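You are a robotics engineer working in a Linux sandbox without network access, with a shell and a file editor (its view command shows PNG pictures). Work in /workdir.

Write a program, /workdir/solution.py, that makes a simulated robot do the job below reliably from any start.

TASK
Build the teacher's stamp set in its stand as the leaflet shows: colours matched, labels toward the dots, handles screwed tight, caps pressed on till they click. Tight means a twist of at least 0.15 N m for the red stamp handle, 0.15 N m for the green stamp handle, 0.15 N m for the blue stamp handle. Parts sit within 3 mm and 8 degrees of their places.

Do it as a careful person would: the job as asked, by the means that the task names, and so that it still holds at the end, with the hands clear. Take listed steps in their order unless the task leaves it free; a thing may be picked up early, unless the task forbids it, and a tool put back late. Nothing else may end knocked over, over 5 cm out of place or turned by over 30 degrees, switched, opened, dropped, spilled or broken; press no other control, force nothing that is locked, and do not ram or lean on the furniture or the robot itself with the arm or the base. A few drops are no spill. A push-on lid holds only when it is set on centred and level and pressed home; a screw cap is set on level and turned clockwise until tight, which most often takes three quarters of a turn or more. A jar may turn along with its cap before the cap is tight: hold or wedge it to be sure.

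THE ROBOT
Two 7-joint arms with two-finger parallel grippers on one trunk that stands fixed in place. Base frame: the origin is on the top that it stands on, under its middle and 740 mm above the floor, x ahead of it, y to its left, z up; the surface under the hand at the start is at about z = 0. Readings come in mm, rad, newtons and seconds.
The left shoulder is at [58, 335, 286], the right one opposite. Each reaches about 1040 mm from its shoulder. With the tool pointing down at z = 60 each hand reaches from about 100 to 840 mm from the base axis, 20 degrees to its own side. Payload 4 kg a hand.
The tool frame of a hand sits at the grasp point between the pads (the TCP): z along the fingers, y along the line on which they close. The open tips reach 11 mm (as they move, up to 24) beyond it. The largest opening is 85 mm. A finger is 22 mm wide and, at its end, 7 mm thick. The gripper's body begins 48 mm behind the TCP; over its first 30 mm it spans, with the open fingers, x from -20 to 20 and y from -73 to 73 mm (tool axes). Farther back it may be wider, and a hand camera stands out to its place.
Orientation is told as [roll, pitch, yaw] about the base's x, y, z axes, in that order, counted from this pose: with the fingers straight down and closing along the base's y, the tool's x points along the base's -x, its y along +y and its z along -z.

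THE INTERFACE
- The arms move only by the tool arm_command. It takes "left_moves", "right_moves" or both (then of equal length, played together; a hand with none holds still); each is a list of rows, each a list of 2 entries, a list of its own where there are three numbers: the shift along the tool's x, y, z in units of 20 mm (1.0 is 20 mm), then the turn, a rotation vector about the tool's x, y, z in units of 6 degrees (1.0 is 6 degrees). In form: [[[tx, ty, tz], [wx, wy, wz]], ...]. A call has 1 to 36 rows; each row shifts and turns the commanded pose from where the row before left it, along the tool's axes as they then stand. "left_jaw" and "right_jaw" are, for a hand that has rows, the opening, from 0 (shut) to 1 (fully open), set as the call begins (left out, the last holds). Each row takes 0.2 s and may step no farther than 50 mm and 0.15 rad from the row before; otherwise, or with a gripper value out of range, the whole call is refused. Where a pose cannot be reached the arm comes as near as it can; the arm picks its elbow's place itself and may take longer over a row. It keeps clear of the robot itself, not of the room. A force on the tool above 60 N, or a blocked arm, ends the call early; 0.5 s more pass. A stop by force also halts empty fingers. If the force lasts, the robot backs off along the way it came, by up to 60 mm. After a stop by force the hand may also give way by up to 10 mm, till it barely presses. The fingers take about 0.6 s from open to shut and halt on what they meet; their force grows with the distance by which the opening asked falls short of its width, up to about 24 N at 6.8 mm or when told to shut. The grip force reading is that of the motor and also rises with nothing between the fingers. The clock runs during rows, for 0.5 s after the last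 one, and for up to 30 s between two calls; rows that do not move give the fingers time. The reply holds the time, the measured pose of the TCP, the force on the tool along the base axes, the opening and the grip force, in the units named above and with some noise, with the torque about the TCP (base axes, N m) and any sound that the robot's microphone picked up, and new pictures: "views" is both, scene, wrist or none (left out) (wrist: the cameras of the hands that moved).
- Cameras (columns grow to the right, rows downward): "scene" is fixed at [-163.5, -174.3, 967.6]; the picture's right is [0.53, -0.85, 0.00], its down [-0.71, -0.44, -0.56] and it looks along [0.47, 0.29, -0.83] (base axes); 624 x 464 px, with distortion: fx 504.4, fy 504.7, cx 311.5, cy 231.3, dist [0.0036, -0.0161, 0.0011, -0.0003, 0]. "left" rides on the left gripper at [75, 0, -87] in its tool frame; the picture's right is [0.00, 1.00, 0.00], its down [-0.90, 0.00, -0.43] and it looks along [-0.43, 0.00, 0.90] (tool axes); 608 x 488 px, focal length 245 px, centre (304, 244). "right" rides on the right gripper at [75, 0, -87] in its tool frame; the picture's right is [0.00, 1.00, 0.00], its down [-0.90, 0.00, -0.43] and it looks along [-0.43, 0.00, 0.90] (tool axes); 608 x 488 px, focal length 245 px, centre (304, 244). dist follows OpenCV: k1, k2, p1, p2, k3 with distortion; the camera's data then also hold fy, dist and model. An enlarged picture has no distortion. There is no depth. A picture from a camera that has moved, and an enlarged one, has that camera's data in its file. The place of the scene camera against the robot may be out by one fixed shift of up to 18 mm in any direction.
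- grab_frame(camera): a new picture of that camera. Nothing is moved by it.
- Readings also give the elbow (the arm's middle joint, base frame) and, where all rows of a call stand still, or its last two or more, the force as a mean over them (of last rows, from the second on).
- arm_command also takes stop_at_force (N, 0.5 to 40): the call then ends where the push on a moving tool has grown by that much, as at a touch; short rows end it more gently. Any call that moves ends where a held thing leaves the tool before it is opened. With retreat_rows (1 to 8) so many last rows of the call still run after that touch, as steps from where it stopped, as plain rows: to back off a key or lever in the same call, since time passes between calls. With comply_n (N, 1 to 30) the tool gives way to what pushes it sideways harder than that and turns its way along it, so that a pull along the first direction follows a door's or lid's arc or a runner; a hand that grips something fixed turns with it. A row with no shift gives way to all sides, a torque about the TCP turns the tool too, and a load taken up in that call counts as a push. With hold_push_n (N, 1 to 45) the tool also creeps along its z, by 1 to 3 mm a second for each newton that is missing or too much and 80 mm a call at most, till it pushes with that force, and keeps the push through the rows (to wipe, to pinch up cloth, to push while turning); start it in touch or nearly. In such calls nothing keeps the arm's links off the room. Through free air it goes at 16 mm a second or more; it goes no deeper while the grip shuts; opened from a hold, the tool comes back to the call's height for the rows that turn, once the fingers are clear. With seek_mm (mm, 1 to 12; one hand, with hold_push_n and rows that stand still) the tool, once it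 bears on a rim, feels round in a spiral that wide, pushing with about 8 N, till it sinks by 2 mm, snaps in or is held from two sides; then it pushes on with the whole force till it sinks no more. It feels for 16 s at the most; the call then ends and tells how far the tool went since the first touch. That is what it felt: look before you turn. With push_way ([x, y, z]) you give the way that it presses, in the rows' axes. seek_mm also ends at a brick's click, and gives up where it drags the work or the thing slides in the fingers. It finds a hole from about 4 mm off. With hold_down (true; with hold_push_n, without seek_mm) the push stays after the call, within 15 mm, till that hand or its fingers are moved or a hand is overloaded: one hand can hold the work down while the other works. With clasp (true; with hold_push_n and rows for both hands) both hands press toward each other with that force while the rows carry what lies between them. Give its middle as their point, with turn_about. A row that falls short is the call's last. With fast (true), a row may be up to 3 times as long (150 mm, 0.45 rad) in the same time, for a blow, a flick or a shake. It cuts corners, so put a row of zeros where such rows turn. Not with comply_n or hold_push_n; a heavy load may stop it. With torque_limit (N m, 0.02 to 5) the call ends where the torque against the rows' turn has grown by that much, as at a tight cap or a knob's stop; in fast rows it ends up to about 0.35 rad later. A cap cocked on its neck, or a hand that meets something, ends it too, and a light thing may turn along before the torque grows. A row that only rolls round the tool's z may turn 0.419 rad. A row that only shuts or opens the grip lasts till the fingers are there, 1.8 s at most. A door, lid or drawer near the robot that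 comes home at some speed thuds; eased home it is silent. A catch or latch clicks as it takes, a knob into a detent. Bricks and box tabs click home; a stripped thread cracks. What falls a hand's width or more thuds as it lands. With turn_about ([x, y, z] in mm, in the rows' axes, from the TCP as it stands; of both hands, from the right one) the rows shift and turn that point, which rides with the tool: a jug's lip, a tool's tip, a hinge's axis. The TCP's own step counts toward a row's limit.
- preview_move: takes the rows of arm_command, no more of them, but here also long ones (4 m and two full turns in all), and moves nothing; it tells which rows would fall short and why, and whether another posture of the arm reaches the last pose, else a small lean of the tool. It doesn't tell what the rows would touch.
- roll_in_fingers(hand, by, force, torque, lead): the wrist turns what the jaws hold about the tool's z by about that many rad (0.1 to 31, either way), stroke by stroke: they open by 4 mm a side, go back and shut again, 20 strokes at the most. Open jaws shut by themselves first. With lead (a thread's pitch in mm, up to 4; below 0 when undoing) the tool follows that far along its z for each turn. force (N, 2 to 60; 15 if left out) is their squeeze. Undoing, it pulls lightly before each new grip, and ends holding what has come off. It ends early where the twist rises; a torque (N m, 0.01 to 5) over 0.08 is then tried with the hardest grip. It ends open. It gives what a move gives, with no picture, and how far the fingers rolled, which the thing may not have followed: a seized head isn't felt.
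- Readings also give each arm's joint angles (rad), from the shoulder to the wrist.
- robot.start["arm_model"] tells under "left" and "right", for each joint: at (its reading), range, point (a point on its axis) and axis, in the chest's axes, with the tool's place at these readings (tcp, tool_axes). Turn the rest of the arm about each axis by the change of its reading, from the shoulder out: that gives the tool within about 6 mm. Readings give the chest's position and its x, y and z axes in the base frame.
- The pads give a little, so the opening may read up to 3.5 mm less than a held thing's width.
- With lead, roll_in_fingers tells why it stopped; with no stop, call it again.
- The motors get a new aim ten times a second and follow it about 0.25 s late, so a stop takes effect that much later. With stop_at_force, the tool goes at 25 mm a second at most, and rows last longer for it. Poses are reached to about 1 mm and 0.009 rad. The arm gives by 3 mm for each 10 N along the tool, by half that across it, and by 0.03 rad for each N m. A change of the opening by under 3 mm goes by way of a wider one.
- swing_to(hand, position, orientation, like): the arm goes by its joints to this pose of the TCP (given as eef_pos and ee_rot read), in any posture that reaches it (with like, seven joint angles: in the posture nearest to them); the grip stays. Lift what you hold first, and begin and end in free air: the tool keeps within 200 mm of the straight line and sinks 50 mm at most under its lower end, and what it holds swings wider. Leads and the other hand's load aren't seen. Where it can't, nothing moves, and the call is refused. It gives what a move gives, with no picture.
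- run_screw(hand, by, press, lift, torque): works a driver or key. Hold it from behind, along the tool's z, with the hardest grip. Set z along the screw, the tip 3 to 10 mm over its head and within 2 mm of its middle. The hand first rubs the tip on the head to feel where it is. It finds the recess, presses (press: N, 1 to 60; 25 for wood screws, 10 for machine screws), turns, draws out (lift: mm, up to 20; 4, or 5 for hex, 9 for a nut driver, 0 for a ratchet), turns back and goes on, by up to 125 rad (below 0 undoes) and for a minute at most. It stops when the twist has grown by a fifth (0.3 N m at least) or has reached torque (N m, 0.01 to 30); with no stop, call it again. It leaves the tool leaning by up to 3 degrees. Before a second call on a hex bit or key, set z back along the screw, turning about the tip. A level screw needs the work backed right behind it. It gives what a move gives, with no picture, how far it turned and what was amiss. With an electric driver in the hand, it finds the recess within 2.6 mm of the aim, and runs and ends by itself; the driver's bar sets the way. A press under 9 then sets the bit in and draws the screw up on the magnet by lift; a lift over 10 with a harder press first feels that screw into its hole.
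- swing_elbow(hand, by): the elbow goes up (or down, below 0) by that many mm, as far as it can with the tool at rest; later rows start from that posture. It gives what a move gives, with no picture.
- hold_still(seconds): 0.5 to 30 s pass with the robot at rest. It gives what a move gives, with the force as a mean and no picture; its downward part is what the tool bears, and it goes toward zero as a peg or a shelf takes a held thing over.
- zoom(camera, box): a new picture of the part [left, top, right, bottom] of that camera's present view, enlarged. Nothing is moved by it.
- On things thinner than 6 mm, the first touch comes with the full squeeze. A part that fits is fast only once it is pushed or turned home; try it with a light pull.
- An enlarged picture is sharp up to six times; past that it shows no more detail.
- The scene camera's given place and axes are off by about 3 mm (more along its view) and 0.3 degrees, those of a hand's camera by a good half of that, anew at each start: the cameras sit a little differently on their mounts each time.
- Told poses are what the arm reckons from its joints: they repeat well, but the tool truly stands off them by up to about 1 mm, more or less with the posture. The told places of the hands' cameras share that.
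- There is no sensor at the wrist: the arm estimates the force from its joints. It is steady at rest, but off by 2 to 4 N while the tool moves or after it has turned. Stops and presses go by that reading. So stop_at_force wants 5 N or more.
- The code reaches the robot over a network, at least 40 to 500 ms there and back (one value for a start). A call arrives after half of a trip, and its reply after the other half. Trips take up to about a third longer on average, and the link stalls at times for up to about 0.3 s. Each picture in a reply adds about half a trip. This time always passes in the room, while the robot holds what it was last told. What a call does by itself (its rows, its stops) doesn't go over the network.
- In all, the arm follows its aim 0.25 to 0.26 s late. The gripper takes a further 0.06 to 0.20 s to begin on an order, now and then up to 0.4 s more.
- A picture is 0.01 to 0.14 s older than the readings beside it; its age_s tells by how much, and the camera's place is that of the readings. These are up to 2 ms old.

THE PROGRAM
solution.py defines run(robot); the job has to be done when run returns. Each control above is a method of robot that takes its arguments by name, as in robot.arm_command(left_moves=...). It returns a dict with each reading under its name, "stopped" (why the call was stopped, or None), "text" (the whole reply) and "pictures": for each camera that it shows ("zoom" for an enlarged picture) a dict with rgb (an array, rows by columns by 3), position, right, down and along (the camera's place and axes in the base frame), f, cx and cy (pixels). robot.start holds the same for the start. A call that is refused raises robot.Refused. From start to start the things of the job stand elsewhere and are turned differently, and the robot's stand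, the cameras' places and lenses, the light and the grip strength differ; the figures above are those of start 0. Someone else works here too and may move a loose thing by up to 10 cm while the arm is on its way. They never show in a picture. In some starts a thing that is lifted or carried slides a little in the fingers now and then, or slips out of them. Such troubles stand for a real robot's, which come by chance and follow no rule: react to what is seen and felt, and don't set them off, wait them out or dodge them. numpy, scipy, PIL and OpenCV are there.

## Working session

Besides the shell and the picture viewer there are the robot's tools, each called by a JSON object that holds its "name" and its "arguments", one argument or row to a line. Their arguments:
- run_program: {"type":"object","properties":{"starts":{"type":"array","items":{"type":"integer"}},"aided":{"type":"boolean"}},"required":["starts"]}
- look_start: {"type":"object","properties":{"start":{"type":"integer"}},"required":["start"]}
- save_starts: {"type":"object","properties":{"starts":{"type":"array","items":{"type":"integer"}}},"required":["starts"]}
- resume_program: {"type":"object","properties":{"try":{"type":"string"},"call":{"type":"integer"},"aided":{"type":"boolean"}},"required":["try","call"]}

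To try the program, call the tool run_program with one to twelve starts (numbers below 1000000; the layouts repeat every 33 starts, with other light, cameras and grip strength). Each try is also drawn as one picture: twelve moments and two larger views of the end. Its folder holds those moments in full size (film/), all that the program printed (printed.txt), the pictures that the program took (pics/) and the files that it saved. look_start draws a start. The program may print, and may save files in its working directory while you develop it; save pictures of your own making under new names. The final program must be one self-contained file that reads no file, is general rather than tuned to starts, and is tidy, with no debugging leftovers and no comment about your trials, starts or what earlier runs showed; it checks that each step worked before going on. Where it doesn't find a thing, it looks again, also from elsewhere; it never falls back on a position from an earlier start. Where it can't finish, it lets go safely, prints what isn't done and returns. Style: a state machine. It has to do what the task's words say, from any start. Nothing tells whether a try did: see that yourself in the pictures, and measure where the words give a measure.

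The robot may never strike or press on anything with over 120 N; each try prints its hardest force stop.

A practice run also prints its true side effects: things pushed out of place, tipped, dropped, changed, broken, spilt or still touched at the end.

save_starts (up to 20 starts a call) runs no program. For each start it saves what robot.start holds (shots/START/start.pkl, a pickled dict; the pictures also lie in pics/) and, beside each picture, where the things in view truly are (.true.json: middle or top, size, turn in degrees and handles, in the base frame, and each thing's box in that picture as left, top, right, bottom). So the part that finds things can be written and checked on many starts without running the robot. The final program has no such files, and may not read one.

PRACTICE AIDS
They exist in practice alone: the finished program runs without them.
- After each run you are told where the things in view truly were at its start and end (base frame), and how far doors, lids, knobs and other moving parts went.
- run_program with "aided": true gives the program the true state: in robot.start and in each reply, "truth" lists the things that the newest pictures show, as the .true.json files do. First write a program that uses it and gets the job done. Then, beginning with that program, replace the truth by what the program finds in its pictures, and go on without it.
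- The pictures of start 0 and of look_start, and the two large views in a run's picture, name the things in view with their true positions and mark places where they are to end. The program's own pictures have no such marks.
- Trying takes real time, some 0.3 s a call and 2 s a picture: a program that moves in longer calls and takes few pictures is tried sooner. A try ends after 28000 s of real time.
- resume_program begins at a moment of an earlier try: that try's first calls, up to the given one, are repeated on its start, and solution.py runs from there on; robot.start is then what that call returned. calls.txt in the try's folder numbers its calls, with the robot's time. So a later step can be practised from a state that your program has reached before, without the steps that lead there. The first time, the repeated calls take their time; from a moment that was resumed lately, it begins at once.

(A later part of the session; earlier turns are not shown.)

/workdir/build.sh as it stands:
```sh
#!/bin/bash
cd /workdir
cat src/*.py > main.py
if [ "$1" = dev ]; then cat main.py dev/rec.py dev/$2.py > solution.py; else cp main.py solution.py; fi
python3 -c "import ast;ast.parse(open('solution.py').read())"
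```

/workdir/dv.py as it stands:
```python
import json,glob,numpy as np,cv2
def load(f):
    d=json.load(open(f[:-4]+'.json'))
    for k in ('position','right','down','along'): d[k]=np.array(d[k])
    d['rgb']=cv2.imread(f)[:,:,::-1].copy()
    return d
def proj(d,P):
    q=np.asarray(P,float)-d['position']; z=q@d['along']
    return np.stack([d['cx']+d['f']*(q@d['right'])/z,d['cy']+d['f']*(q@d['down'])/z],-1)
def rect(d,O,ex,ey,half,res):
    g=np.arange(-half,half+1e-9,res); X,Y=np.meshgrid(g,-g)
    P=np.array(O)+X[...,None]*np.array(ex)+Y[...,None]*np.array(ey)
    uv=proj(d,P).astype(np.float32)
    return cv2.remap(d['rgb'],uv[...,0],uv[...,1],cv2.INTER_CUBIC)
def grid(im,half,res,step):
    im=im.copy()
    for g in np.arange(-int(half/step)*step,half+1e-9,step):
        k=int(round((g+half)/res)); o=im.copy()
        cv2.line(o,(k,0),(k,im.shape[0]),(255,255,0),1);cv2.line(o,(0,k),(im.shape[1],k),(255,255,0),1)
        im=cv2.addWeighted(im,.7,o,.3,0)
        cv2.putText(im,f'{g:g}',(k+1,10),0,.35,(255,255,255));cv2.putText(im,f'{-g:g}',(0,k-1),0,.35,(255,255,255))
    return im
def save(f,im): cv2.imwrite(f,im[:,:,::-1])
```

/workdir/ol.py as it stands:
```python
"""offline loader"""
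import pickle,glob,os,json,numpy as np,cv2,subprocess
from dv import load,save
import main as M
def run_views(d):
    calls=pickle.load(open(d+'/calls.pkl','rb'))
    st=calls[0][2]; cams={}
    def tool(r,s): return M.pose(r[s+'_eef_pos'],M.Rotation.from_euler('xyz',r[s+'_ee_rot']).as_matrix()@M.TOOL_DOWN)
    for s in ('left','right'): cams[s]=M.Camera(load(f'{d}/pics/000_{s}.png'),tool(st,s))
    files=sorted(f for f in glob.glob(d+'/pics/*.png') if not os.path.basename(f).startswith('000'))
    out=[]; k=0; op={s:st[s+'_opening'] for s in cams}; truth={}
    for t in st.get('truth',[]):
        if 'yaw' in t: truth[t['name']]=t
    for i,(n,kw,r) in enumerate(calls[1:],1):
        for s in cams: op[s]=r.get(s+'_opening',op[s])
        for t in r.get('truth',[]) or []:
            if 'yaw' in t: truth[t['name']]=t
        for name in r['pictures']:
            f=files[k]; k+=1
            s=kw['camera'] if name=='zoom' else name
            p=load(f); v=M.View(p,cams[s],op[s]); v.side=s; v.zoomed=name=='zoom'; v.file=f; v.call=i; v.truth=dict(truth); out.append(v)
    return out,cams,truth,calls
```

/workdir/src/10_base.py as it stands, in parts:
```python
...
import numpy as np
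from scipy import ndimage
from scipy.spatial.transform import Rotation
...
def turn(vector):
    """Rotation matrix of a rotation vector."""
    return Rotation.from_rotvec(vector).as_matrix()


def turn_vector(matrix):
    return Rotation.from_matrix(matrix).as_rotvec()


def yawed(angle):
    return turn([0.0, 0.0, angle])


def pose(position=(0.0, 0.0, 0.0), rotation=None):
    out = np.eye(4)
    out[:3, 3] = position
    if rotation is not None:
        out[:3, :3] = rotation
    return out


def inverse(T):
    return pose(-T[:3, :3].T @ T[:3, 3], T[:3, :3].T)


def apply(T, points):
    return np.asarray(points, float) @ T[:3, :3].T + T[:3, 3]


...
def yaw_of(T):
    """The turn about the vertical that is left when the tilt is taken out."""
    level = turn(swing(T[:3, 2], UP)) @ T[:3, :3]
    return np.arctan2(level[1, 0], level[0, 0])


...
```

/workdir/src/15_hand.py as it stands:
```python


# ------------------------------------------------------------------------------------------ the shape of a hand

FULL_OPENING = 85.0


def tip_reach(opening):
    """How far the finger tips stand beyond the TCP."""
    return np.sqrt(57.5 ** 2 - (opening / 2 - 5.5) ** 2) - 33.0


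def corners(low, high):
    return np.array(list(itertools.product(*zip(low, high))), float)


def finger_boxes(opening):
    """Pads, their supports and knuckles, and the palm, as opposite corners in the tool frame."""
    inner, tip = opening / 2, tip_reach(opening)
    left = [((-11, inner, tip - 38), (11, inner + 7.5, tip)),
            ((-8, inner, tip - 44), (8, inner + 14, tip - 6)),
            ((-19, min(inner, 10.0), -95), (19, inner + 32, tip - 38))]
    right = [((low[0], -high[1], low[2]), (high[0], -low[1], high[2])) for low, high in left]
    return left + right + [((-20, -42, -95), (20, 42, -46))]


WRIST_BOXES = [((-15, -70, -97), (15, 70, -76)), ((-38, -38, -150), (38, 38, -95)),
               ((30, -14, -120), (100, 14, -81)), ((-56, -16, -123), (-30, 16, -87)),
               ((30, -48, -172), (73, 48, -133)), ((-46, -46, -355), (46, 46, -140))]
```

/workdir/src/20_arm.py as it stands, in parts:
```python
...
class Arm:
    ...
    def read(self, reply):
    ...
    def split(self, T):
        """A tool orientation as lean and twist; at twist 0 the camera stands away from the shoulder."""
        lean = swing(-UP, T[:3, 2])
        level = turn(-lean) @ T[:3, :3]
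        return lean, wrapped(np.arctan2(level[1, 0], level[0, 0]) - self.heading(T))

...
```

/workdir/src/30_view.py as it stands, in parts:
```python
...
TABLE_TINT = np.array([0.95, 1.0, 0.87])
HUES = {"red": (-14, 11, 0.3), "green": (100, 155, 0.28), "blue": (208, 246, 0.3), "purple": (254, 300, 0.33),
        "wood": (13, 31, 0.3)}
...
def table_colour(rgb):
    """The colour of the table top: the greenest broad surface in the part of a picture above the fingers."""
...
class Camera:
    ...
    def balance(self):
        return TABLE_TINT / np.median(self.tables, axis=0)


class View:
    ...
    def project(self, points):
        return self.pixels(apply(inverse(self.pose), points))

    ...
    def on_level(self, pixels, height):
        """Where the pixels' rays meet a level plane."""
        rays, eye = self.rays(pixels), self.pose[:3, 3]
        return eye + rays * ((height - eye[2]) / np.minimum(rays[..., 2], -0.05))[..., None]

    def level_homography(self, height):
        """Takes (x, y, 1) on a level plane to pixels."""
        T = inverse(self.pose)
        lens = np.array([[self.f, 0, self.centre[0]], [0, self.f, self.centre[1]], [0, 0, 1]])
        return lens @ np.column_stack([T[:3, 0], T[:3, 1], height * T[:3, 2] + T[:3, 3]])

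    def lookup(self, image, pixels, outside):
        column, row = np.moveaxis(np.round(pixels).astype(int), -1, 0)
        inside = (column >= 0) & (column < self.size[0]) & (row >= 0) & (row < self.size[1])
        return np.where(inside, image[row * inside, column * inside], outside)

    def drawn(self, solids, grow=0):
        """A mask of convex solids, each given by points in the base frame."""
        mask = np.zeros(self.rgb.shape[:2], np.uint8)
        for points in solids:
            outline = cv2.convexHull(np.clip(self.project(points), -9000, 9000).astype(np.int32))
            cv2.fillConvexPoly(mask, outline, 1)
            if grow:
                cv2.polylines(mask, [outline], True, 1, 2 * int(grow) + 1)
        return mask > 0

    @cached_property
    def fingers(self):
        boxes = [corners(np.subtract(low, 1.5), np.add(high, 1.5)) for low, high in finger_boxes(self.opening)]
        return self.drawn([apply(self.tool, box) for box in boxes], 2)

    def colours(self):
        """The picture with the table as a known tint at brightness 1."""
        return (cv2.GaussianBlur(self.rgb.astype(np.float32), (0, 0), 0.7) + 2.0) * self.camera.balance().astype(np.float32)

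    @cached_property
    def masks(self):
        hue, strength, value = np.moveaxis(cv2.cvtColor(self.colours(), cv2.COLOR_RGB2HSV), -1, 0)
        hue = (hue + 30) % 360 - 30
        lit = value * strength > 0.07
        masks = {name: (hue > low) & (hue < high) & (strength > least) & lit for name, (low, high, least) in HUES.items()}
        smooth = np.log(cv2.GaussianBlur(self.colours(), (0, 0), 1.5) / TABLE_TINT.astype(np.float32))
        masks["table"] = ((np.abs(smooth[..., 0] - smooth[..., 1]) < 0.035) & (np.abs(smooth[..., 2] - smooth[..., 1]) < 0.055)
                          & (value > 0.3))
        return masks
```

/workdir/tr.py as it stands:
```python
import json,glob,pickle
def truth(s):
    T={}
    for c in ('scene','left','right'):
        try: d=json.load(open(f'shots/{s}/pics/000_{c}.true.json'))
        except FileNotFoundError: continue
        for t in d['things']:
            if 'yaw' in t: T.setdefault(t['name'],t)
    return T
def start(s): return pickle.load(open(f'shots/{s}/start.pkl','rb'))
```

View /workdir/v/a.png

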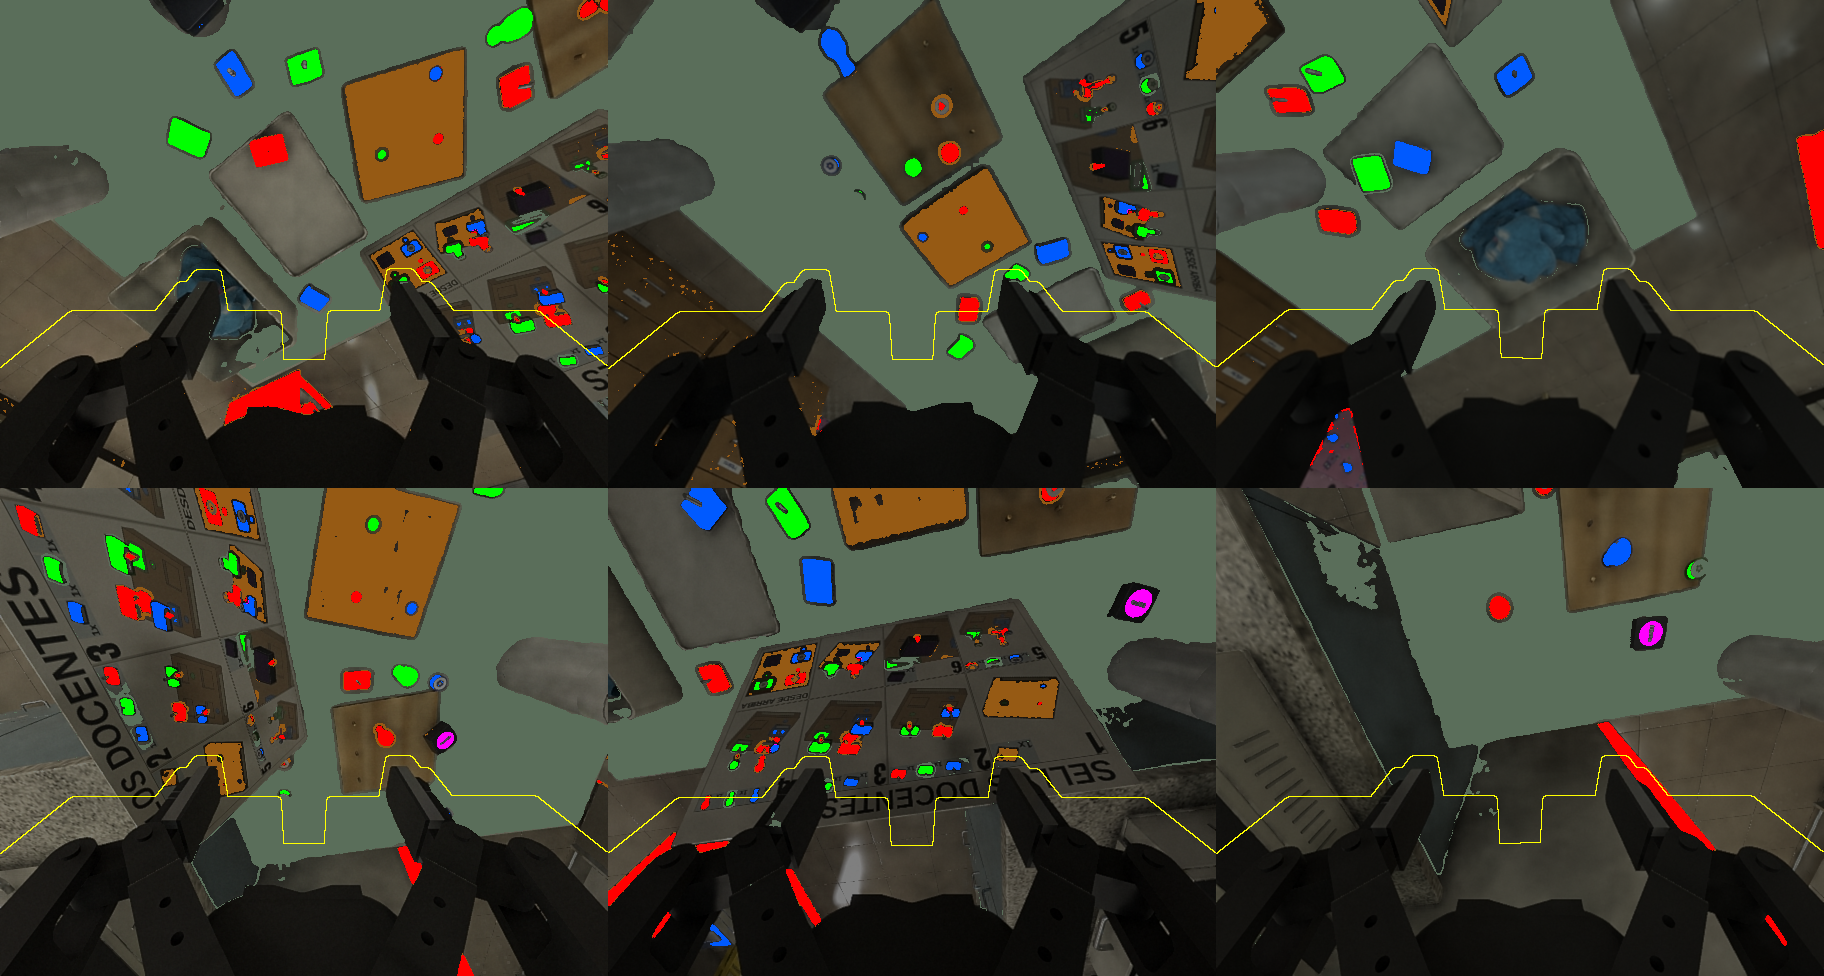

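```bash
cd /workdir && python3 - <<'EOF'
import glob,json
from PIL import Image
for f in sorted(glob.glob('runs/00[45]_start5/pics/*zoom*.png'))[::3]:
    d=json.load(open(f[:-4]+'.json')); print(f,Image.open(f).size,{k:d[k] for k in d if k not in('position','right','down','along')})
EOF
grep -n "zoom" xl.py runs/004_start5/solution.py | head
```

```text
runs/004_start5/pics/003_zoom.png (608, 488) {'f': 470.3, 'cx': 305.9, 'cy': 374.6, 'age_s': 0.03}
runs/004_start5/pics/011_zoom.png (608, 488) {'f': 1257.4, 'cx': 309.1, 'cy': 56.5, 'age_s': 0.019}
runs/004_start5/pics/018_zoom.png (608, 488) {'f': 1317.1, 'cx': 306.7, 'cy': 88.0, 'age_s': 0.048}
runs/004_start5/pics/026_zoom.png (608, 488) {'f': 1340.8, 'cx': 312.2, 'cy': -32.6, 'age_s': 0.042}
runs/004_start5/pics/033_zoom.png (608, 488) {'f': 1456.8, 'cx': 298.0, 'cy': 77.4, 'age_s': 0.025}
runs/005_start5/pics/011_zoom.png (608, 488) {'f': 1456.8, 'cx': 304.0, 'cy': 940.3, 'age_s': 0.023}
runs/005_start5/pics/036_zoom.png (608, 488) {'f': 1456.8, 'cx': 304.0, 'cy': 940.3, 'age_s': 0.041}
runs/005_start5/pics/060_zoom.png (608, 488) {'f': 1456.8, 'cx': 310.0, 'cy': 940.3, 'age_s': 0.032}
runs/005_start5/pics/084_zoom.png (608, 488) {'f': 1456.8, 'cx': 304.0, 'cy': 940.3, 'age_s': 0.044}
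xl.py:37:    def zoom(s,P,rad):
xl.py:43:        return s.r.zoom(camera=s.side,box=[int(u-w),int(v-h),int(u+w),int(v+h)])
runs/004_start5/solution.py:9:        r=h.zoom(P,rad)
```

```bash
cd /workdir && cat > /tmp/t2.py <<'EOF'
import sys; sys.path.insert(0,'/workdir')
from ol import *
tiles=[]
for s in (0,1,5,9,20,30):
    V,cams,T,_=run_views(f'runs/009_start{s}')
    for v in V: v.camera.tables.append(M.table_colour(v.rgb))
    for n in ('green picture cap','blue picture cap'):
        c=np.array(T[n]['centre']); L=[]
        for v in V[::3]:
            u=v.project(c); 
            if 14<u[0]<594 and 14<u[1]<290 and not v.fingers[int(u[1]),int(u[0])]: L.append((np.linalg.norm(v.pose[:3,3]-c),v,u))
        L.sort(key=lambda t:t[0])
        for d,v,u in (L+L)[:2]:
            a,b=int(u[0]),int(u[1]); cr=v.rgb[b-14:b+14,a-14:a+14]
            hsv=cv2.cvtColor(v.colours()[b-14:b+14,a-14:a+14],cv2.COLOR_RGB2HSV); lo,hi,_=M.HUES[n.split()[0]]
            S=hsv[...,1]*((hsv[...,0]>lo)&(hsv[...,0]<hi))
            t=np.hstack([cv2.resize(cr,None,fx=5,fy=5,interpolation=cv2.INTER_NEAREST),cv2.resize(np.dstack([(S>.28),S>.2,S>.13]).astype(np.uint8)*255,None,fx=5,fy=5,interpolation=cv2.INTER_NEAREST)])
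            cv2.putText(t,f'{d:.0f}',(2,12),0,.45,(255,255,0)); tiles.append(t)
save('v/a.png',np.vstack([np.hstack(tiles[k:k+4]) for k in range(0,len(tiles)-3,4)]))
EOF
python3 /tmp/t2.py
```

```text
(no output)
```

View /workdir/v/a.png

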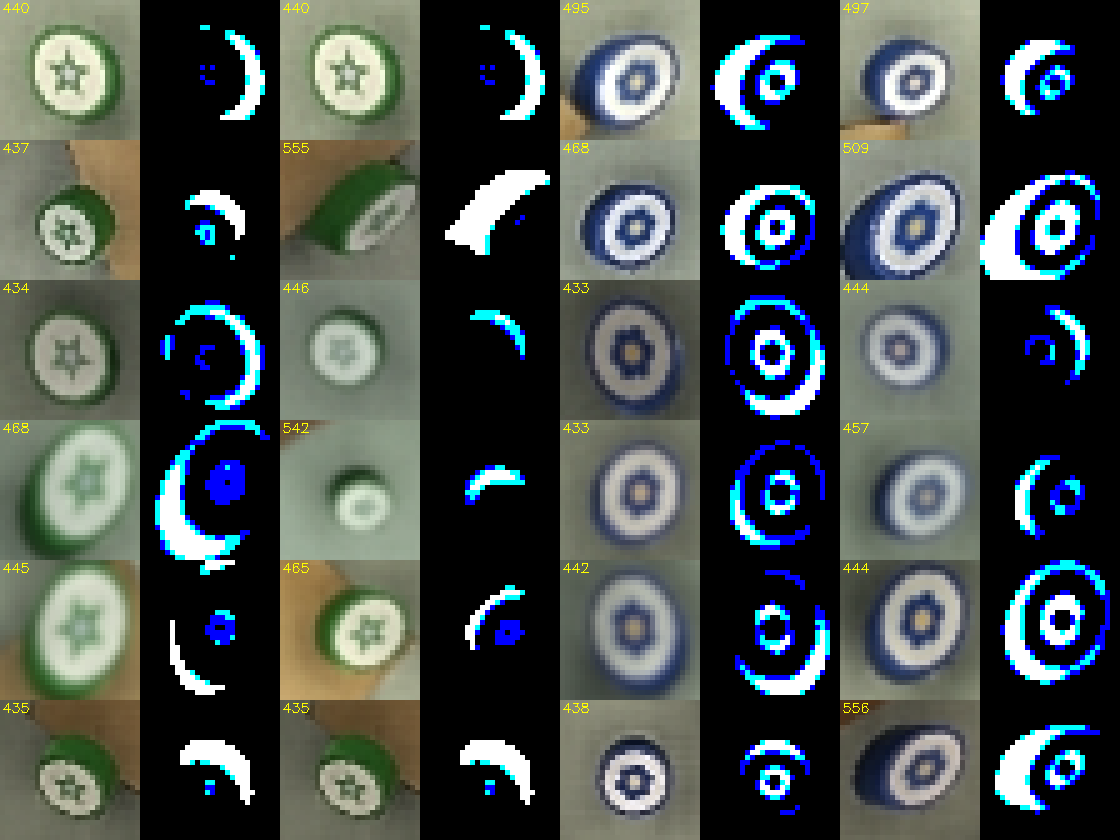

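```bash
cd /workdir && cat > src/40_stereo.py <<'EOF'


# ------------------------------------------------------------------------------------------------ heights by stereo

def fine_detail(view):
    """The picture's fine structure, free of exposure."""
    level = np.log(cv2.GaussianBlur(view.rgb.astype(np.float32), (0, 0), 0.8) + 12.0)
    return level - cv2.GaussianBlur(level, (0, 0), 3.0)


def edge_points(views, top):
    """Sweeps level planes through pictures taken side by side. Gives the first picture's edges as pixels and points."""
    first, others = views[0], views[1:]
    eye = first.pose[2, 3]
    base = max(np.linalg.norm(view.pose[:3, 3] - first.pose[:3, 3]) for view in others)
    nearness = np.arange(1.0 / (eye + 25.0) - 12.0 / (first.f * base), 1.0 / (eye - top), 0.8 / (first.f * base))
    details = [fine_detail(view) for view in views]
    slope = np.hypot(cv2.Sobel(details[0], cv2.CV_32F, 1, 0), cv2.Sobel(details[0], cv2.CV_32F, 0, 1)).max(axis=2)
    rows, columns = np.nonzero((slope > max(0.16, 3.0 * np.median(slope))) & ~first.fingers)
    size = tuple(first.size)
    costs = np.zeros((len(nearness), len(rows)), np.float32)
    for view, detail in zip(others, details[1:]):
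        detail = np.where(view.fingers[..., None], np.float32(0.0), detail)
        for k, height in enumerate(eye - 1.0 / nearness):
            warp = view.level_homography(height) @ np.linalg.inv(first.level_homography(height))
            moved = cv2.warpPerspective(detail, warp, size, flags=cv2.INTER_LINEAR | cv2.WARP_INVERSE_MAP)
            miss = cv2.transform(cv2.absdiff(moved, details[0]), np.ones((1, 3)))
            costs[k] += cv2.blur(miss, (7, 7))[rows, columns]
    index = np.arange(len(rows))
    best = np.clip(costs.argmin(axis=0), 1, len(nearness) - 2)
    before, least, after = (costs[best + k, index] for k in (-1, 0, 1))
    for k in range(-4, 5):
        costs[np.clip(best + k, 0, len(nearness) - 1), index] = np.inf
    energy = len(others) * cv2.blur(np.abs(details[0]).sum(axis=2), (7, 7))[rows, columns]
    sure = (least < 0.7 * costs.min(axis=0)) & (least < 0.6 * energy) & (least <= np.minimum(before, after))
    between_planes = best + 0.5 * (before - after) / np.maximum(np.maximum(before, after) - least, 1e-6)
    pixels = np.column_stack([columns, rows])[sure]
    heights = eye - 1.0 / np.interp(between_planes[sure], np.arange(len(nearness)), nearness)
    points = first.on_level(pixels, heights)
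    reach = 12.0 * eye / first.f
    company = cKDTree(points).query_ball_point(points, reach / 2, return_length=True)
    return pixels[company >= 8], points[company >= 8]
EOF
sed -i 's/^from scipy import ndimage/from scipy import ndimage\nfrom scipy.spatial import cKDTree/' src/10_base.py
python3 - <<'EOF'
s=open('/workdir/src/15_hand.py').read()
s=s.replace("((-19, min(inner, 10.0), -95), (19, inner + 32, tip - 38))]","((-16, inner, tip - 60), (16, inner + 32, tip - 40)),\n            ((-19, 10, -95), (19, max(inner, 25.0) + 22, tip - 56))]")
open('/workdir/src/15_hand.py','w').write(s)
EOF
./build.sh; cat > /tmp/t3.py <<'EOF'
import sys,time; sys.path.insert(0,'/workdir')
from ol import *
out=[]
for s in (0,5,20):
    V,cams,T,_=run_views(f'runs/009_start{s}')
    for v in V: v.camera.tables.append(M.table_colour(v.rgb))
    P=[]
    for k in range(0,len(V),3):
        t=time.time(); px,p=M.edge_points(V[k:k+3],290); P.append(p); print(s,len(p),round(time.time()-t,1))
    P=np.vstack(P); P=P[np.argsort(P[:,2])]; P=P[P[:,2]>-15]
    im=np.zeros((800,600,3),np.uint8)
    u=((P[:,0]+200)/2).astype(int); w=((850-P[:,1])/2).astype(int); ok=(u>=0)&(u<600)&(w>=0)&(w<800)
    col=cv2.applyColorMap((np.sqrt(np.clip(P[:,2],0,280)/280)*255).astype(np.uint8)[:,None],cv2.COLORMAP_TURBO)[:,0,::-1]
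    im[w[ok],u[ok]]=col[ok]; out.append(im)
save('v/a.png',np.hstack(out))
EOF
python3 /tmp/t3.py
```

```text
0 10765 1.7
0 23904 1.7
0 25922 1.8
0 18060 1.5
0 10470 1.5
5 7627 1.5
5 24015 1.5
5 28155 1.7
5 18563 1.6
20 26343 1.6
20 28286 1.6
20 16575 1.4
20 19199 1.6
20 26018 1.6
```

View /workdir/v/a.png

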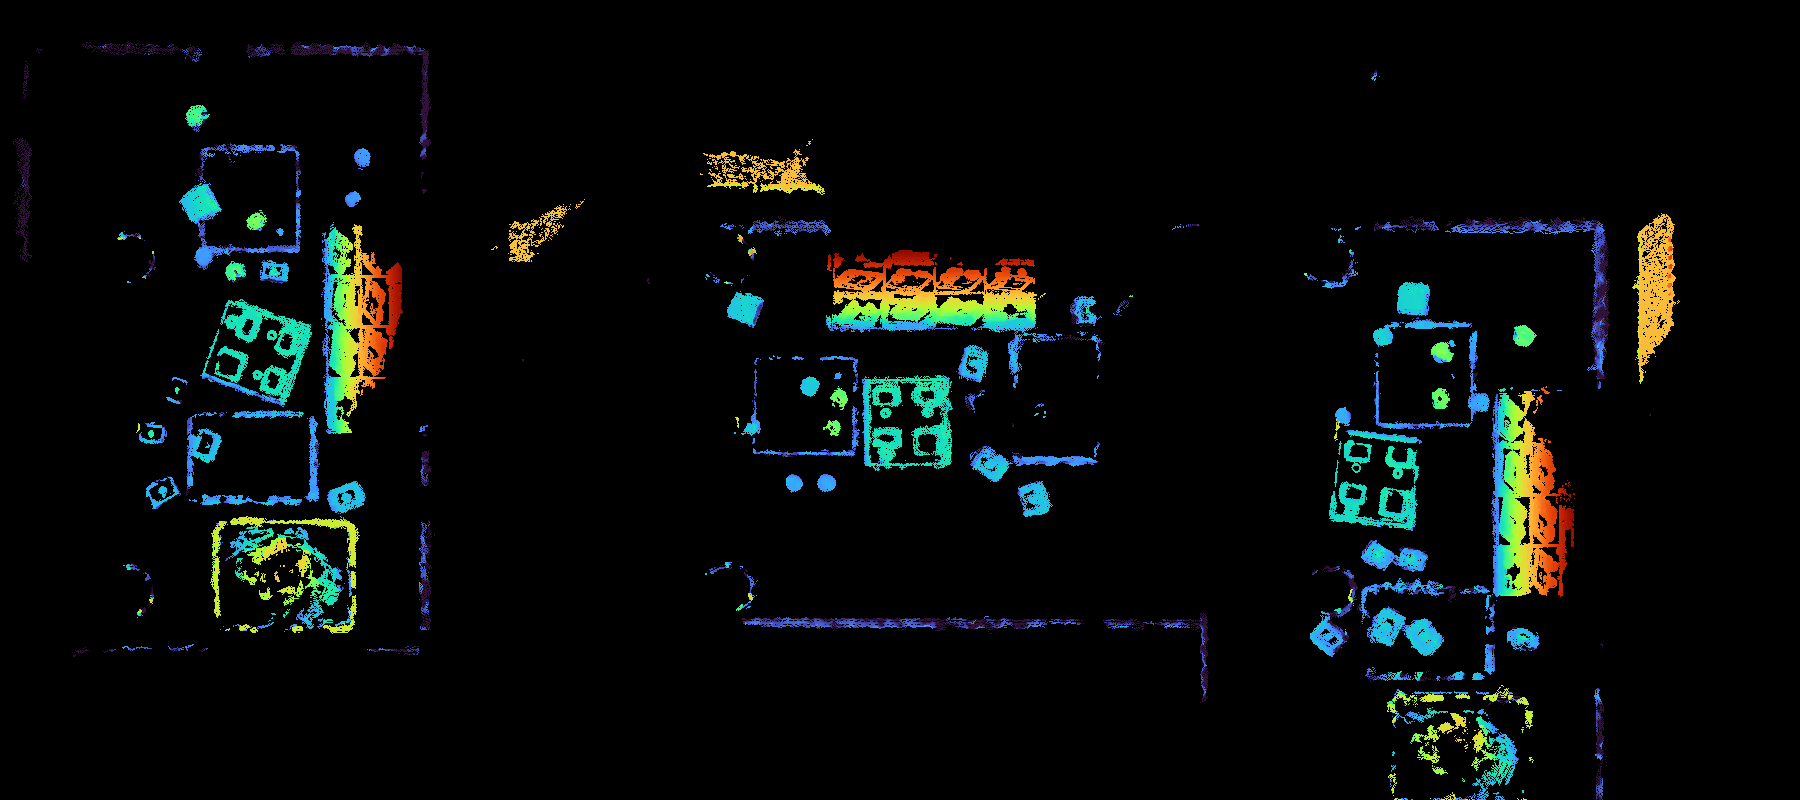

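```bash
cd /workdir
python3 - <<'EOF'
from tr import *
import numpy as np
st=start(1); print(st['arm_model']['left']['range'])
EOF
cat runs/006_start5/calls.txt | tail -12; grep -n -i "roll\|strokes" runs/006_start5/*.txt | cut -c1-300 | head; cat xl.py | head -50
```

```text
[[-3.05433, 3.05433], [-2.19911, 2.19911], [-3.05433, 3.05433], [0.03491, 2.53073], [-3.05433, 3.05433], [-2.04204, 2.04204], [-3.05433, 3.05433]]
42 77.2 s arm_command
43 78.3 s arm_command
44 79.7 s arm_command
45 81.0 s arm_command
46 82.2 s arm_command
47 83.4 s arm_command
48 84.6 s arm_command
49 143.2 s roll_in_fingers
50 168.9 s roll_in_fingers
51 170.1 s arm_command
52 171.1 s arm_command
53 171.2 s zoom
runs/006_start5/calls.txt:49:49 143.2 s roll_in_fingers
runs/006_start5/calls.txt:50:50 168.9 s roll_in_fingers
runs/006_start5/log.txt:82:roll right t 143.2 p [455.6  58.3 109. ] dp [-0.2 -1.  -0.4] dw [ 0.002 -0.011 -0.557] F [2.2, -1.5, -0.7] M [0.19, 0.29, -0.12] open 42.0 0.0 stop None {'fingers rolled': 12.008, 'strokes': 5}
runs/006_start5/log.txt:83:   TEXT ['fingers rolled: 12.008', 'strokes: 5']
runs/006_start5/log.txt:85:roll right t 168.9 p [455.7  57.8 109. ] dp [-0.1 -1.5 -0.4] dw [ 0.012 -0.013 -2.219] F [3.3, -1.9, -0.3] M [0.2, 0.43, 0.03] open 42.0 0.0 stop the twist at the wrist rose to the torque asked for {'fingers rolled': 2.251, 'strokes': 4}
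runs/006_start5/log.txt:86:   TEXT ['fingers rolled: 2.251', 'strokes: 4', 'stopped: the twist at the wrist rose to the torque asked for']
import numpy as np, pickle
from scipy.spatial.transform import Rotation as Rot
R0=np.diag([-1.,1.,-1.])
def Rz(a): return Rot.from_euler('z',a).as_matrix()
def Ry(a): return Rot.from_euler('y',a).as_matrix()
def Rx(a): return Rot.from_euler('x',a).as_matrix()
def down(yaw,pitch=0): return Rz(yaw)@R0@Ry(pitch)
class H:
    def __init__(s,robot,side):
        s.r=robot;s.side=side;s.last=robot.start; s.p,s.R=s.meas()
    def meas(s):
        return np.array(s.last[s.side+'_eef_pos']),Rot.from_euler('xyz',s.last[s.side+'_ee_rot']).as_matrix()@R0
    def rows(s,p,R,step=40,turn=0.14):
        d=np.array(p)-s.p; w=Rot.from_matrix(s.R.T@R).as_rotvec()
        n=int(max(1,np.ceil(np.linalg.norm(d)/step),np.ceil(np.linalg.norm(w)/turn)))
        out=[];Rk=s.R
        for k in range(n):
            out.append([(Rk.T@d/n/20).tolist(),(np.degrees(w/n)/6).tolist()])
            Rk=Rk@Rot.from_rotvec(w/n).as_matrix()
        return out
    def go(s,p,R=None,jaw=None,step=40,still=0,verbose=True,**kw):
        if R is None: R=s.R
        rows=s.rows(p,R,step)+[[[0,0,0],[0,0,0]]]*still
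        while rows:
            a={s.side+'_moves':rows[:36]}; rows=rows[36:]
            if jaw is not None: a[s.side+'_jaw']=jaw
            s.last=s.r.arm_command(**a,**kw)
        s.p=np.array(p,float);s.R=R
        if verbose: s.show('go')
        if s.last['stopped']: s.p,s.R=s.meas()
        return s.last
    def show(s,tag=''):
        l=s.last;p,R=s.meas();k=s.side
        print(tag,k,'t',l['clock'],'p',p,'dp',np.round(p-s.p,1),'dw',np.round(Rot.from_matrix(s.R.T@R).as_rotvec(),3),'F',l[k+'_contact_force'],'M',l[k+'_moment'],'open',l[k+'_opening'],l[k+'_grasp_force'],'stop',l['stopped'],{a:b for a,b in l.items() if not a.startswith(('left','right','chest','text','pictures','truth','clock','stopped','arm_model'))})
    def frame(s):
        s.pic=s.r.grab_frame(camera=s.side); return s.pic
    def zoom(s,P,rad):
        p,R=s.meas()
        c=R.T@(np.array(P)-p)-np.array([75,0,-87.])
        al=c@[-.431,0,.9024];u=304+244.8*c[1]/al;v=244+244.8*(c@[-.9024,0,-.431])/al
        h=max(41,244.8*rad/al);w=h*608/488
        u=np.clip(u,w,608-w);v=np.clip(v,h,488-h)
        return s.r.zoom(camera=s.side,box=[int(u-w),int(v-h),int(u+w),int(v+h)])
def things(rep):
    t=rep.get('truth')
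    return {a['name']:a for a in t}
```

```bash
cd /workdir && cat > src/50_stand.py <<'EOF'


# --------------------------------------------------------------------------------------------- finding the stand

STAND_HALF, STAND_TOP, POCKET_FLOOR = np.array([80.0, 85.0]), 30.0, 22.0
POCKETS = {"red": ((-42.0, 52.0), (22.5, 15.5)), "green": ((42.0, 52.0), (22.5, 15.5)),
           "blue": ((-42.0, -32.0), (22.5, 15.5)), "purple": ((42.0, -40.0), (24.5, 24.5))}
DOTS = {"red": (-42.0, 18.0), "green": (42.0, 18.0), "blue": (-42.0, -66.0)}
DOT_RADIUS = 8.0
DOT_TO_WOOD = {"red": (-0.6, 0.7, 0.3), "green": (0.85, -0.5, -0.2), "blue": (0.65, 0.0, -0.75)}


def solve(residuals, spread, scale, rounds=8, start=None):
    """Robust least squares. Each unknown is expected within its spread of 0, each residual within the scale."""
    spread = np.asarray(spread, float)
    x = np.zeros(len(spread)) if start is None else start / spread
    for _ in range(rounds):
        miss = residuals(x * spread) / scale
        slopes = np.column_stack([(residuals((x + 1e-3 * unit_step) * spread) / scale - miss) / 1e-3
                                  for unit_step in np.eye(len(x))])
        weighted = slopes.T / (1.0 + (miss / 2.0) ** 2)
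        step = np.linalg.solve(weighted @ slopes + np.eye(len(x)), weighted @ miss + x)
        x = x - step
        if np.abs(slopes @ step).max(initial=0.0) < 0.05:
            break
    return x * spread


def nudge(x):
    """The pose of a shift and a rotation vector."""
    return pose(x[:3], turn(x[3:6]))


def stand_edges():
    """Spots on the stand's edges, as rows: x, y, the way out (2), the change of colour on that way (3), is it outer."""
    rows = []

    def rectangle(middle, half, change, outer):
        for axis, side in itertools.product((0, 1), (-1.0, 1.0)):
            out = side * np.eye(2)[axis]
            for along in np.linspace(-1, 1, int(half[1 - axis] / 2)) * (half[1 - axis] - 4.0):
                rows.append([*(middle + out * half[axis] + along * np.eye(2)[1 - axis]), *out, *change, outer])

    rectangle(np.zeros(2), STAND_HALF, (0.1, 0.6, 0.8), 1)
    for middle, half in POCKETS.values():
        rectangle(np.array(middle), half, (0.75, 0.55, 0.35), 0)
    for colour, middle in DOTS.items():
        for angle in np.linspace(0, 2 * np.pi, 20, endpoint=False):
            out = np.array([np.cos(angle), np.sin(angle)])
            rows.append([*(middle + DOT_RADIUS * out), *out, *DOT_TO_WOOD[colour], 0])
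    return np.array(rows)


STAND_EDGES = stand_edges()


def seek_edges(view, stand, width, covered):
    """Looks across the stand's edges. Gives the spots, their ways out, the pixels found, and how many were sought."""
    spots = np.column_stack([STAND_EDGES[:, :2], np.full(len(STAND_EDGES), STAND_TOP)])
    outs = np.column_stack([STAND_EDGES[:, 2:4], np.zeros(len(spots))])
    eye = apply(inverse(stand), view.pose[:3, 3])
    spots[(STAND_EDGES[:, 7] > 0) & (((eye - spots) * outs).sum(axis=1) > 0), 2] = 0.0
    fine = 0.5 * np.linalg.norm(eye) / view.f
    offsets = np.arange(-int(width / fine) - 2, int(width / fine) + 3) * fine
    pixels = view.project(apply(stand, spots[:, None] + offsets[:, None] * outs[:, None]))
    free = ~view.lookup(covered, pixels, True).any(axis=1)
    if not free.any():
        return spots[free], outs[free], np.zeros((0, 2)), 0
    spots, outs, pixels = spots[free], outs[free], pixels[free].astype(np.float32)
    profiles = cv2.remap(view.colours, pixels[..., 0], pixels[..., 1], cv2.INTER_CUBIC)
    profiles = (profiles * STAND_EDGES[free, None, 4:7]).sum(axis=2) / profiles.mean(axis=(1, 2))[:, None]
    rise = np.gradient(ndimage.gaussian_filter1d(profiles, 1.0, axis=1), axis=1)
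    peak = 1 + (rise * np.exp(-0.5 * (offsets / (1.2 * width)) ** 2))[:, 1:-1].argmax(axis=1)
    before, top, after = (rise[np.arange(len(rise)), peak + k] for k in (-1, 0, 1))
    found = (top > 0.025) & (top >= before) & (top >= after)
    exact = offsets[peak] + fine * 0.5 * (after - before) / np.maximum(2 * top - before - after, 1e-6)
    return spots[found], outs[found], view.project(apply(stand, spots + exact[:, None] * outs))[found], free.sum()


def fit_stand(views, stand, covers=None, widths=(9.0, 5.0, 3.0, 2.0, 2.0), camera=None):
    """Fits the stand, and the error of a camera's place if one is given. Gives the pose and the share of edges met."""
    covered = [view.fingers | (view.drawn(covers(view), 2) if covers else False) for view in views]
    spread = [30.0, 30.0, 0.3] + ([2.0] * 3 + [0.004] * 3 if camera else [])
    x = np.zeros(len(spread))
    if camera:
        x[3:] = np.append(camera.fix[:3, 3], turn_vector(camera.fix[:3, :3]))

    def residuals(x):
        if camera:
            camera.fix = nudge(x[3:])
        back = inverse(stand @ pose([x[0], x[1], 0.0], yawed(x[2])))
        return np.concatenate([((apply(back, view.on_level(pixels, spots[:, 2])) - spots) * outs).sum(axis=1)
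                               for view, (spots, outs, pixels, _) in zip(views, edges)])

    for width in widths:
        edges = [seek_edges(view, stand, width, mask) for view, mask in zip(views, covered)]
        x = solve(residuals, spread, 0.2 * width, start=x)
        miss = residuals(x)
        stand, x[:3] = stand @ pose([x[0], x[1], 0.0], yawed(x[2])), 0.0
    sought = sum(count for *_, count in edges)
    return stand, np.sum(np.abs(miss) < 0.6 * widths[-1]) / max(sought, 80)


def guess_stands(views, middle, reach):
    """Matches the stand's wood and dots against the pictures as seen from above. Gives its four likeliest turns."""
    cell, half = 3.0, 48
    steps = np.arange(-int(reach / cell) - half, int(reach / cell) + half + 1) * cell
    ground = np.stack(np.broadcast_arrays(middle[0] + steps, middle[1] + steps[:, None], STAND_TOP), axis=-1)
    layers, seen = np.zeros(ground.shape[:2] + (4,), np.float32), np.full(ground.shape[:2], 1e-3)
    for view in views:
        pixels = view.project(ground)
        free = ~view.lookup(view.fingers, pixels, True)
        dots = np.stack([view.lookup(view.masks[colour], pixels, False) for colour in DOTS], axis=-1)
        wood = np.where(dots.any(axis=-1), 0.0, 2.0 * view.lookup(view.masks["wood"], pixels, False) - 1.0)
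        layers += free[..., None] * np.dstack([wood, dots])
        seen += free
    layers /= seen[..., None].astype(np.float32)
    offsets = np.stack(np.meshgrid(*[np.arange(-half, half + 1) * cell] * 2), axis=-1)
    matches = []
    for yaw in np.arange(72) * np.pi / 36:
        local = offsets @ yawed(yaw)[:2, :2]
        beyond = (np.abs(local) - STAND_HALF).max(axis=-1)
        pattern = [np.where(beyond < 0, 1.0, np.where(beyond < 20, -1.0, 0.0))]
        for dot in DOTS.values():
            apart = np.linalg.norm(local - dot, axis=-1)
            pattern.append(np.where(apart < DOT_RADIUS, 20.0, np.where(apart < 14.0, -5.0, 0.0)))
        match = cv2.matchTemplate(layers, np.dstack(pattern).astype(np.float32), cv2.TM_CCORR)
        _, score, _, (column, row) = cv2.minMaxLoc(match)
        matches.append((score, pose([*ground[row + half, column + half, :2], 0.0], yawed(yaw))))
    best = int(np.argmax([score for score, _ in matches]))
    return [matches[(best + quarter * 18) % 72][1] for quarter in range(4)]
EOF
python3 - <<'EOF'
s=open('/workdir/src/30_view.py').read()
s=s.replace('''    def colours(self):
        """The picture with the table as a known tint at brightness 1."""
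        return (cv2.GaussianBlur(self.rgb.astype(np.float32), (0, 0), 0.7) + 2.0) * self.camera.balance().astype(np.float32)
''','''    @cached_property
    def colours(self):
        """The picture with the table as a known tint at brightness 1."""
        return (cv2.GaussianBlur(self.rgb.astype(np.float32), (0, 0), 0.7) + 2.0) * self.camera.balance()
''').replace('self.colours()','self.colours').replace("return TABLE_TINT / np.median(self.tables, axis=0)","return (TABLE_TINT / np.median(self.tables, axis=0)).astype(np.float32)")
open('/workdir/src/30_view.py','w').write(s)
EOF
./build.sh; cat > /tmp/t4.py <<'EOF'
import sys,time; sys.path.insert(0,'/workdir')
from ol import *
np.set_printoptions(precision=2,suppress=True)
for s in (0,1,5,9,20,30):
    V,cams,T,_=run_views(f'runs/009_start{s}')
    for v in V: v.camera.tables.append(M.table_colour(v.rgb))
    t=time.time(); G=M.guess_stands(V[::3],(400,0),550); t1=time.time()-t
    tr=T['stamp stand']; print(s,'truth',tr['centre'][:2],tr['yaw'],'guess',G[0][:2,3],np.degrees(M.yaw_of(G[0])),round(t1,1))
    for g in G[:2]:
        t=time.time(); S,q=M.fit_stand(V[::3],g,widths=(9,6,4,4)); print('   ',S[:2,3],np.degrees(M.yaw_of(S)).round(2),round(q,2),round(time.time()-t,1))
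    for side in cams:
        S,q=M.fit_stand([v for v in V if v.side==side],G[0],widths=(9,6,4,3,3),camera=cams[side]); print('   cal',side,S[:2,3],np.degrees(M.yaw_of(S)).round(2),round(q,2),cams[side].fix[:3,3],np.degrees(M.turn_vector(cams[side].fix[:3,:3])))
EOF
python3 /tmp/t4.py
```

```text
0 truth [311.0, 146.0] -110.0 guess [313. 147.] -109.99999999999999 3.4
    [312.13 146.35] -109.94 0.85 0.0
    [314.84 141.99] -20.14 0.36 0.1
   cal left [310.64 146.3 ] -109.84 0.81 [ 1.71 -0.16 -2.39] [-0.02 -0.07 -0.18]
   cal right [311.26 146.6 ] -109.67 0.85 [-0.01 -0.25  0.34] [ 0.16  0.05 -0.08]
1 truth [324.0, 125.0] 91.0 guess [325. 126.] 89.99999999999999 3.5
    [325.57 127.12] 90.46 0.74 0.1
    [321.96 130.79] -179.37 0.34 0.1
   cal left [324.17 126.64] 90.59 0.81 [ 0.8  -3.29 -4.66] [-0.27 -0.04 -0.  ]
   cal right [324.52 127.55] 90.68 0.87 [ 0.21 -0.31  0.17] [-0.13  0.17 -0.04]
5 truth [415.0, 7.0] 1.0 guess [415.   6.] 0.0 3.5
    [415.48   6.43] 0.98 0.69 0.1
    [415.3    9.48] 89.98 0.28 0.1
   cal left [415.92   7.72] 1.19 0.8 [-0.22 -0.77  1.04] [-0.09  0.13 -0.19]
   cal right [421.24   8.32] 0.89 0.8 [3.1  3.57 1.59] [-0.23  0.49  0.15]
9 truth [415.0, 30.0] 0.0 guess [415.  33.] 0.0 2.9
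    [416.09  31.43] 0.29 0.76 0.0
    [418.83  34.96] 89.27 0.29 0.1
   cal left [416.9   31.15] 0.24 0.75 [-0.77 -1.27  0.53] [-0.16 -0.14 -0.  ]
   cal right [422.76  34.02] -0.1 0.81 [6.25 3.01 2.26] [0.02 0.05 0.21]
20 truth [152.0, -110.0] -7.0 guess [ 154. -108.] -5.000000000000008 2.7
    [ 152.47 -110.49] -6.44 0.66 0.1
    [ 155.71 -106.23] 83.81 0.24 0.1
   cal left [ 150.76 -115.83] -6.39 0.68 [ 0.02 -2.73  5.67] [ 0.54 -0.4  -0.35]
   cal right [ 150.79 -109.46] -6.51 0.77 [ 2.52 -2.55 -2.04] [-0.23 -0.39 -0.24]
30 truth [330.0, 285.0] -90.0 guess [328. 285.] -90.00000000000001 2.7
    [328.89 285.1 ] -90.0 0.85 0.1
    [329.96 282.91] -1.6 0.27 0.1
   cal left [329.81 285.52] -90.0 0.83 [ 0.47 -1.98  1.32] [-0.19 -0.12  0.07]
   cal right [328.7  286.67] -89.8 0.9 [ 0.07  0.83 -2.13] [-0.18  0.21 -0.1 ]
```

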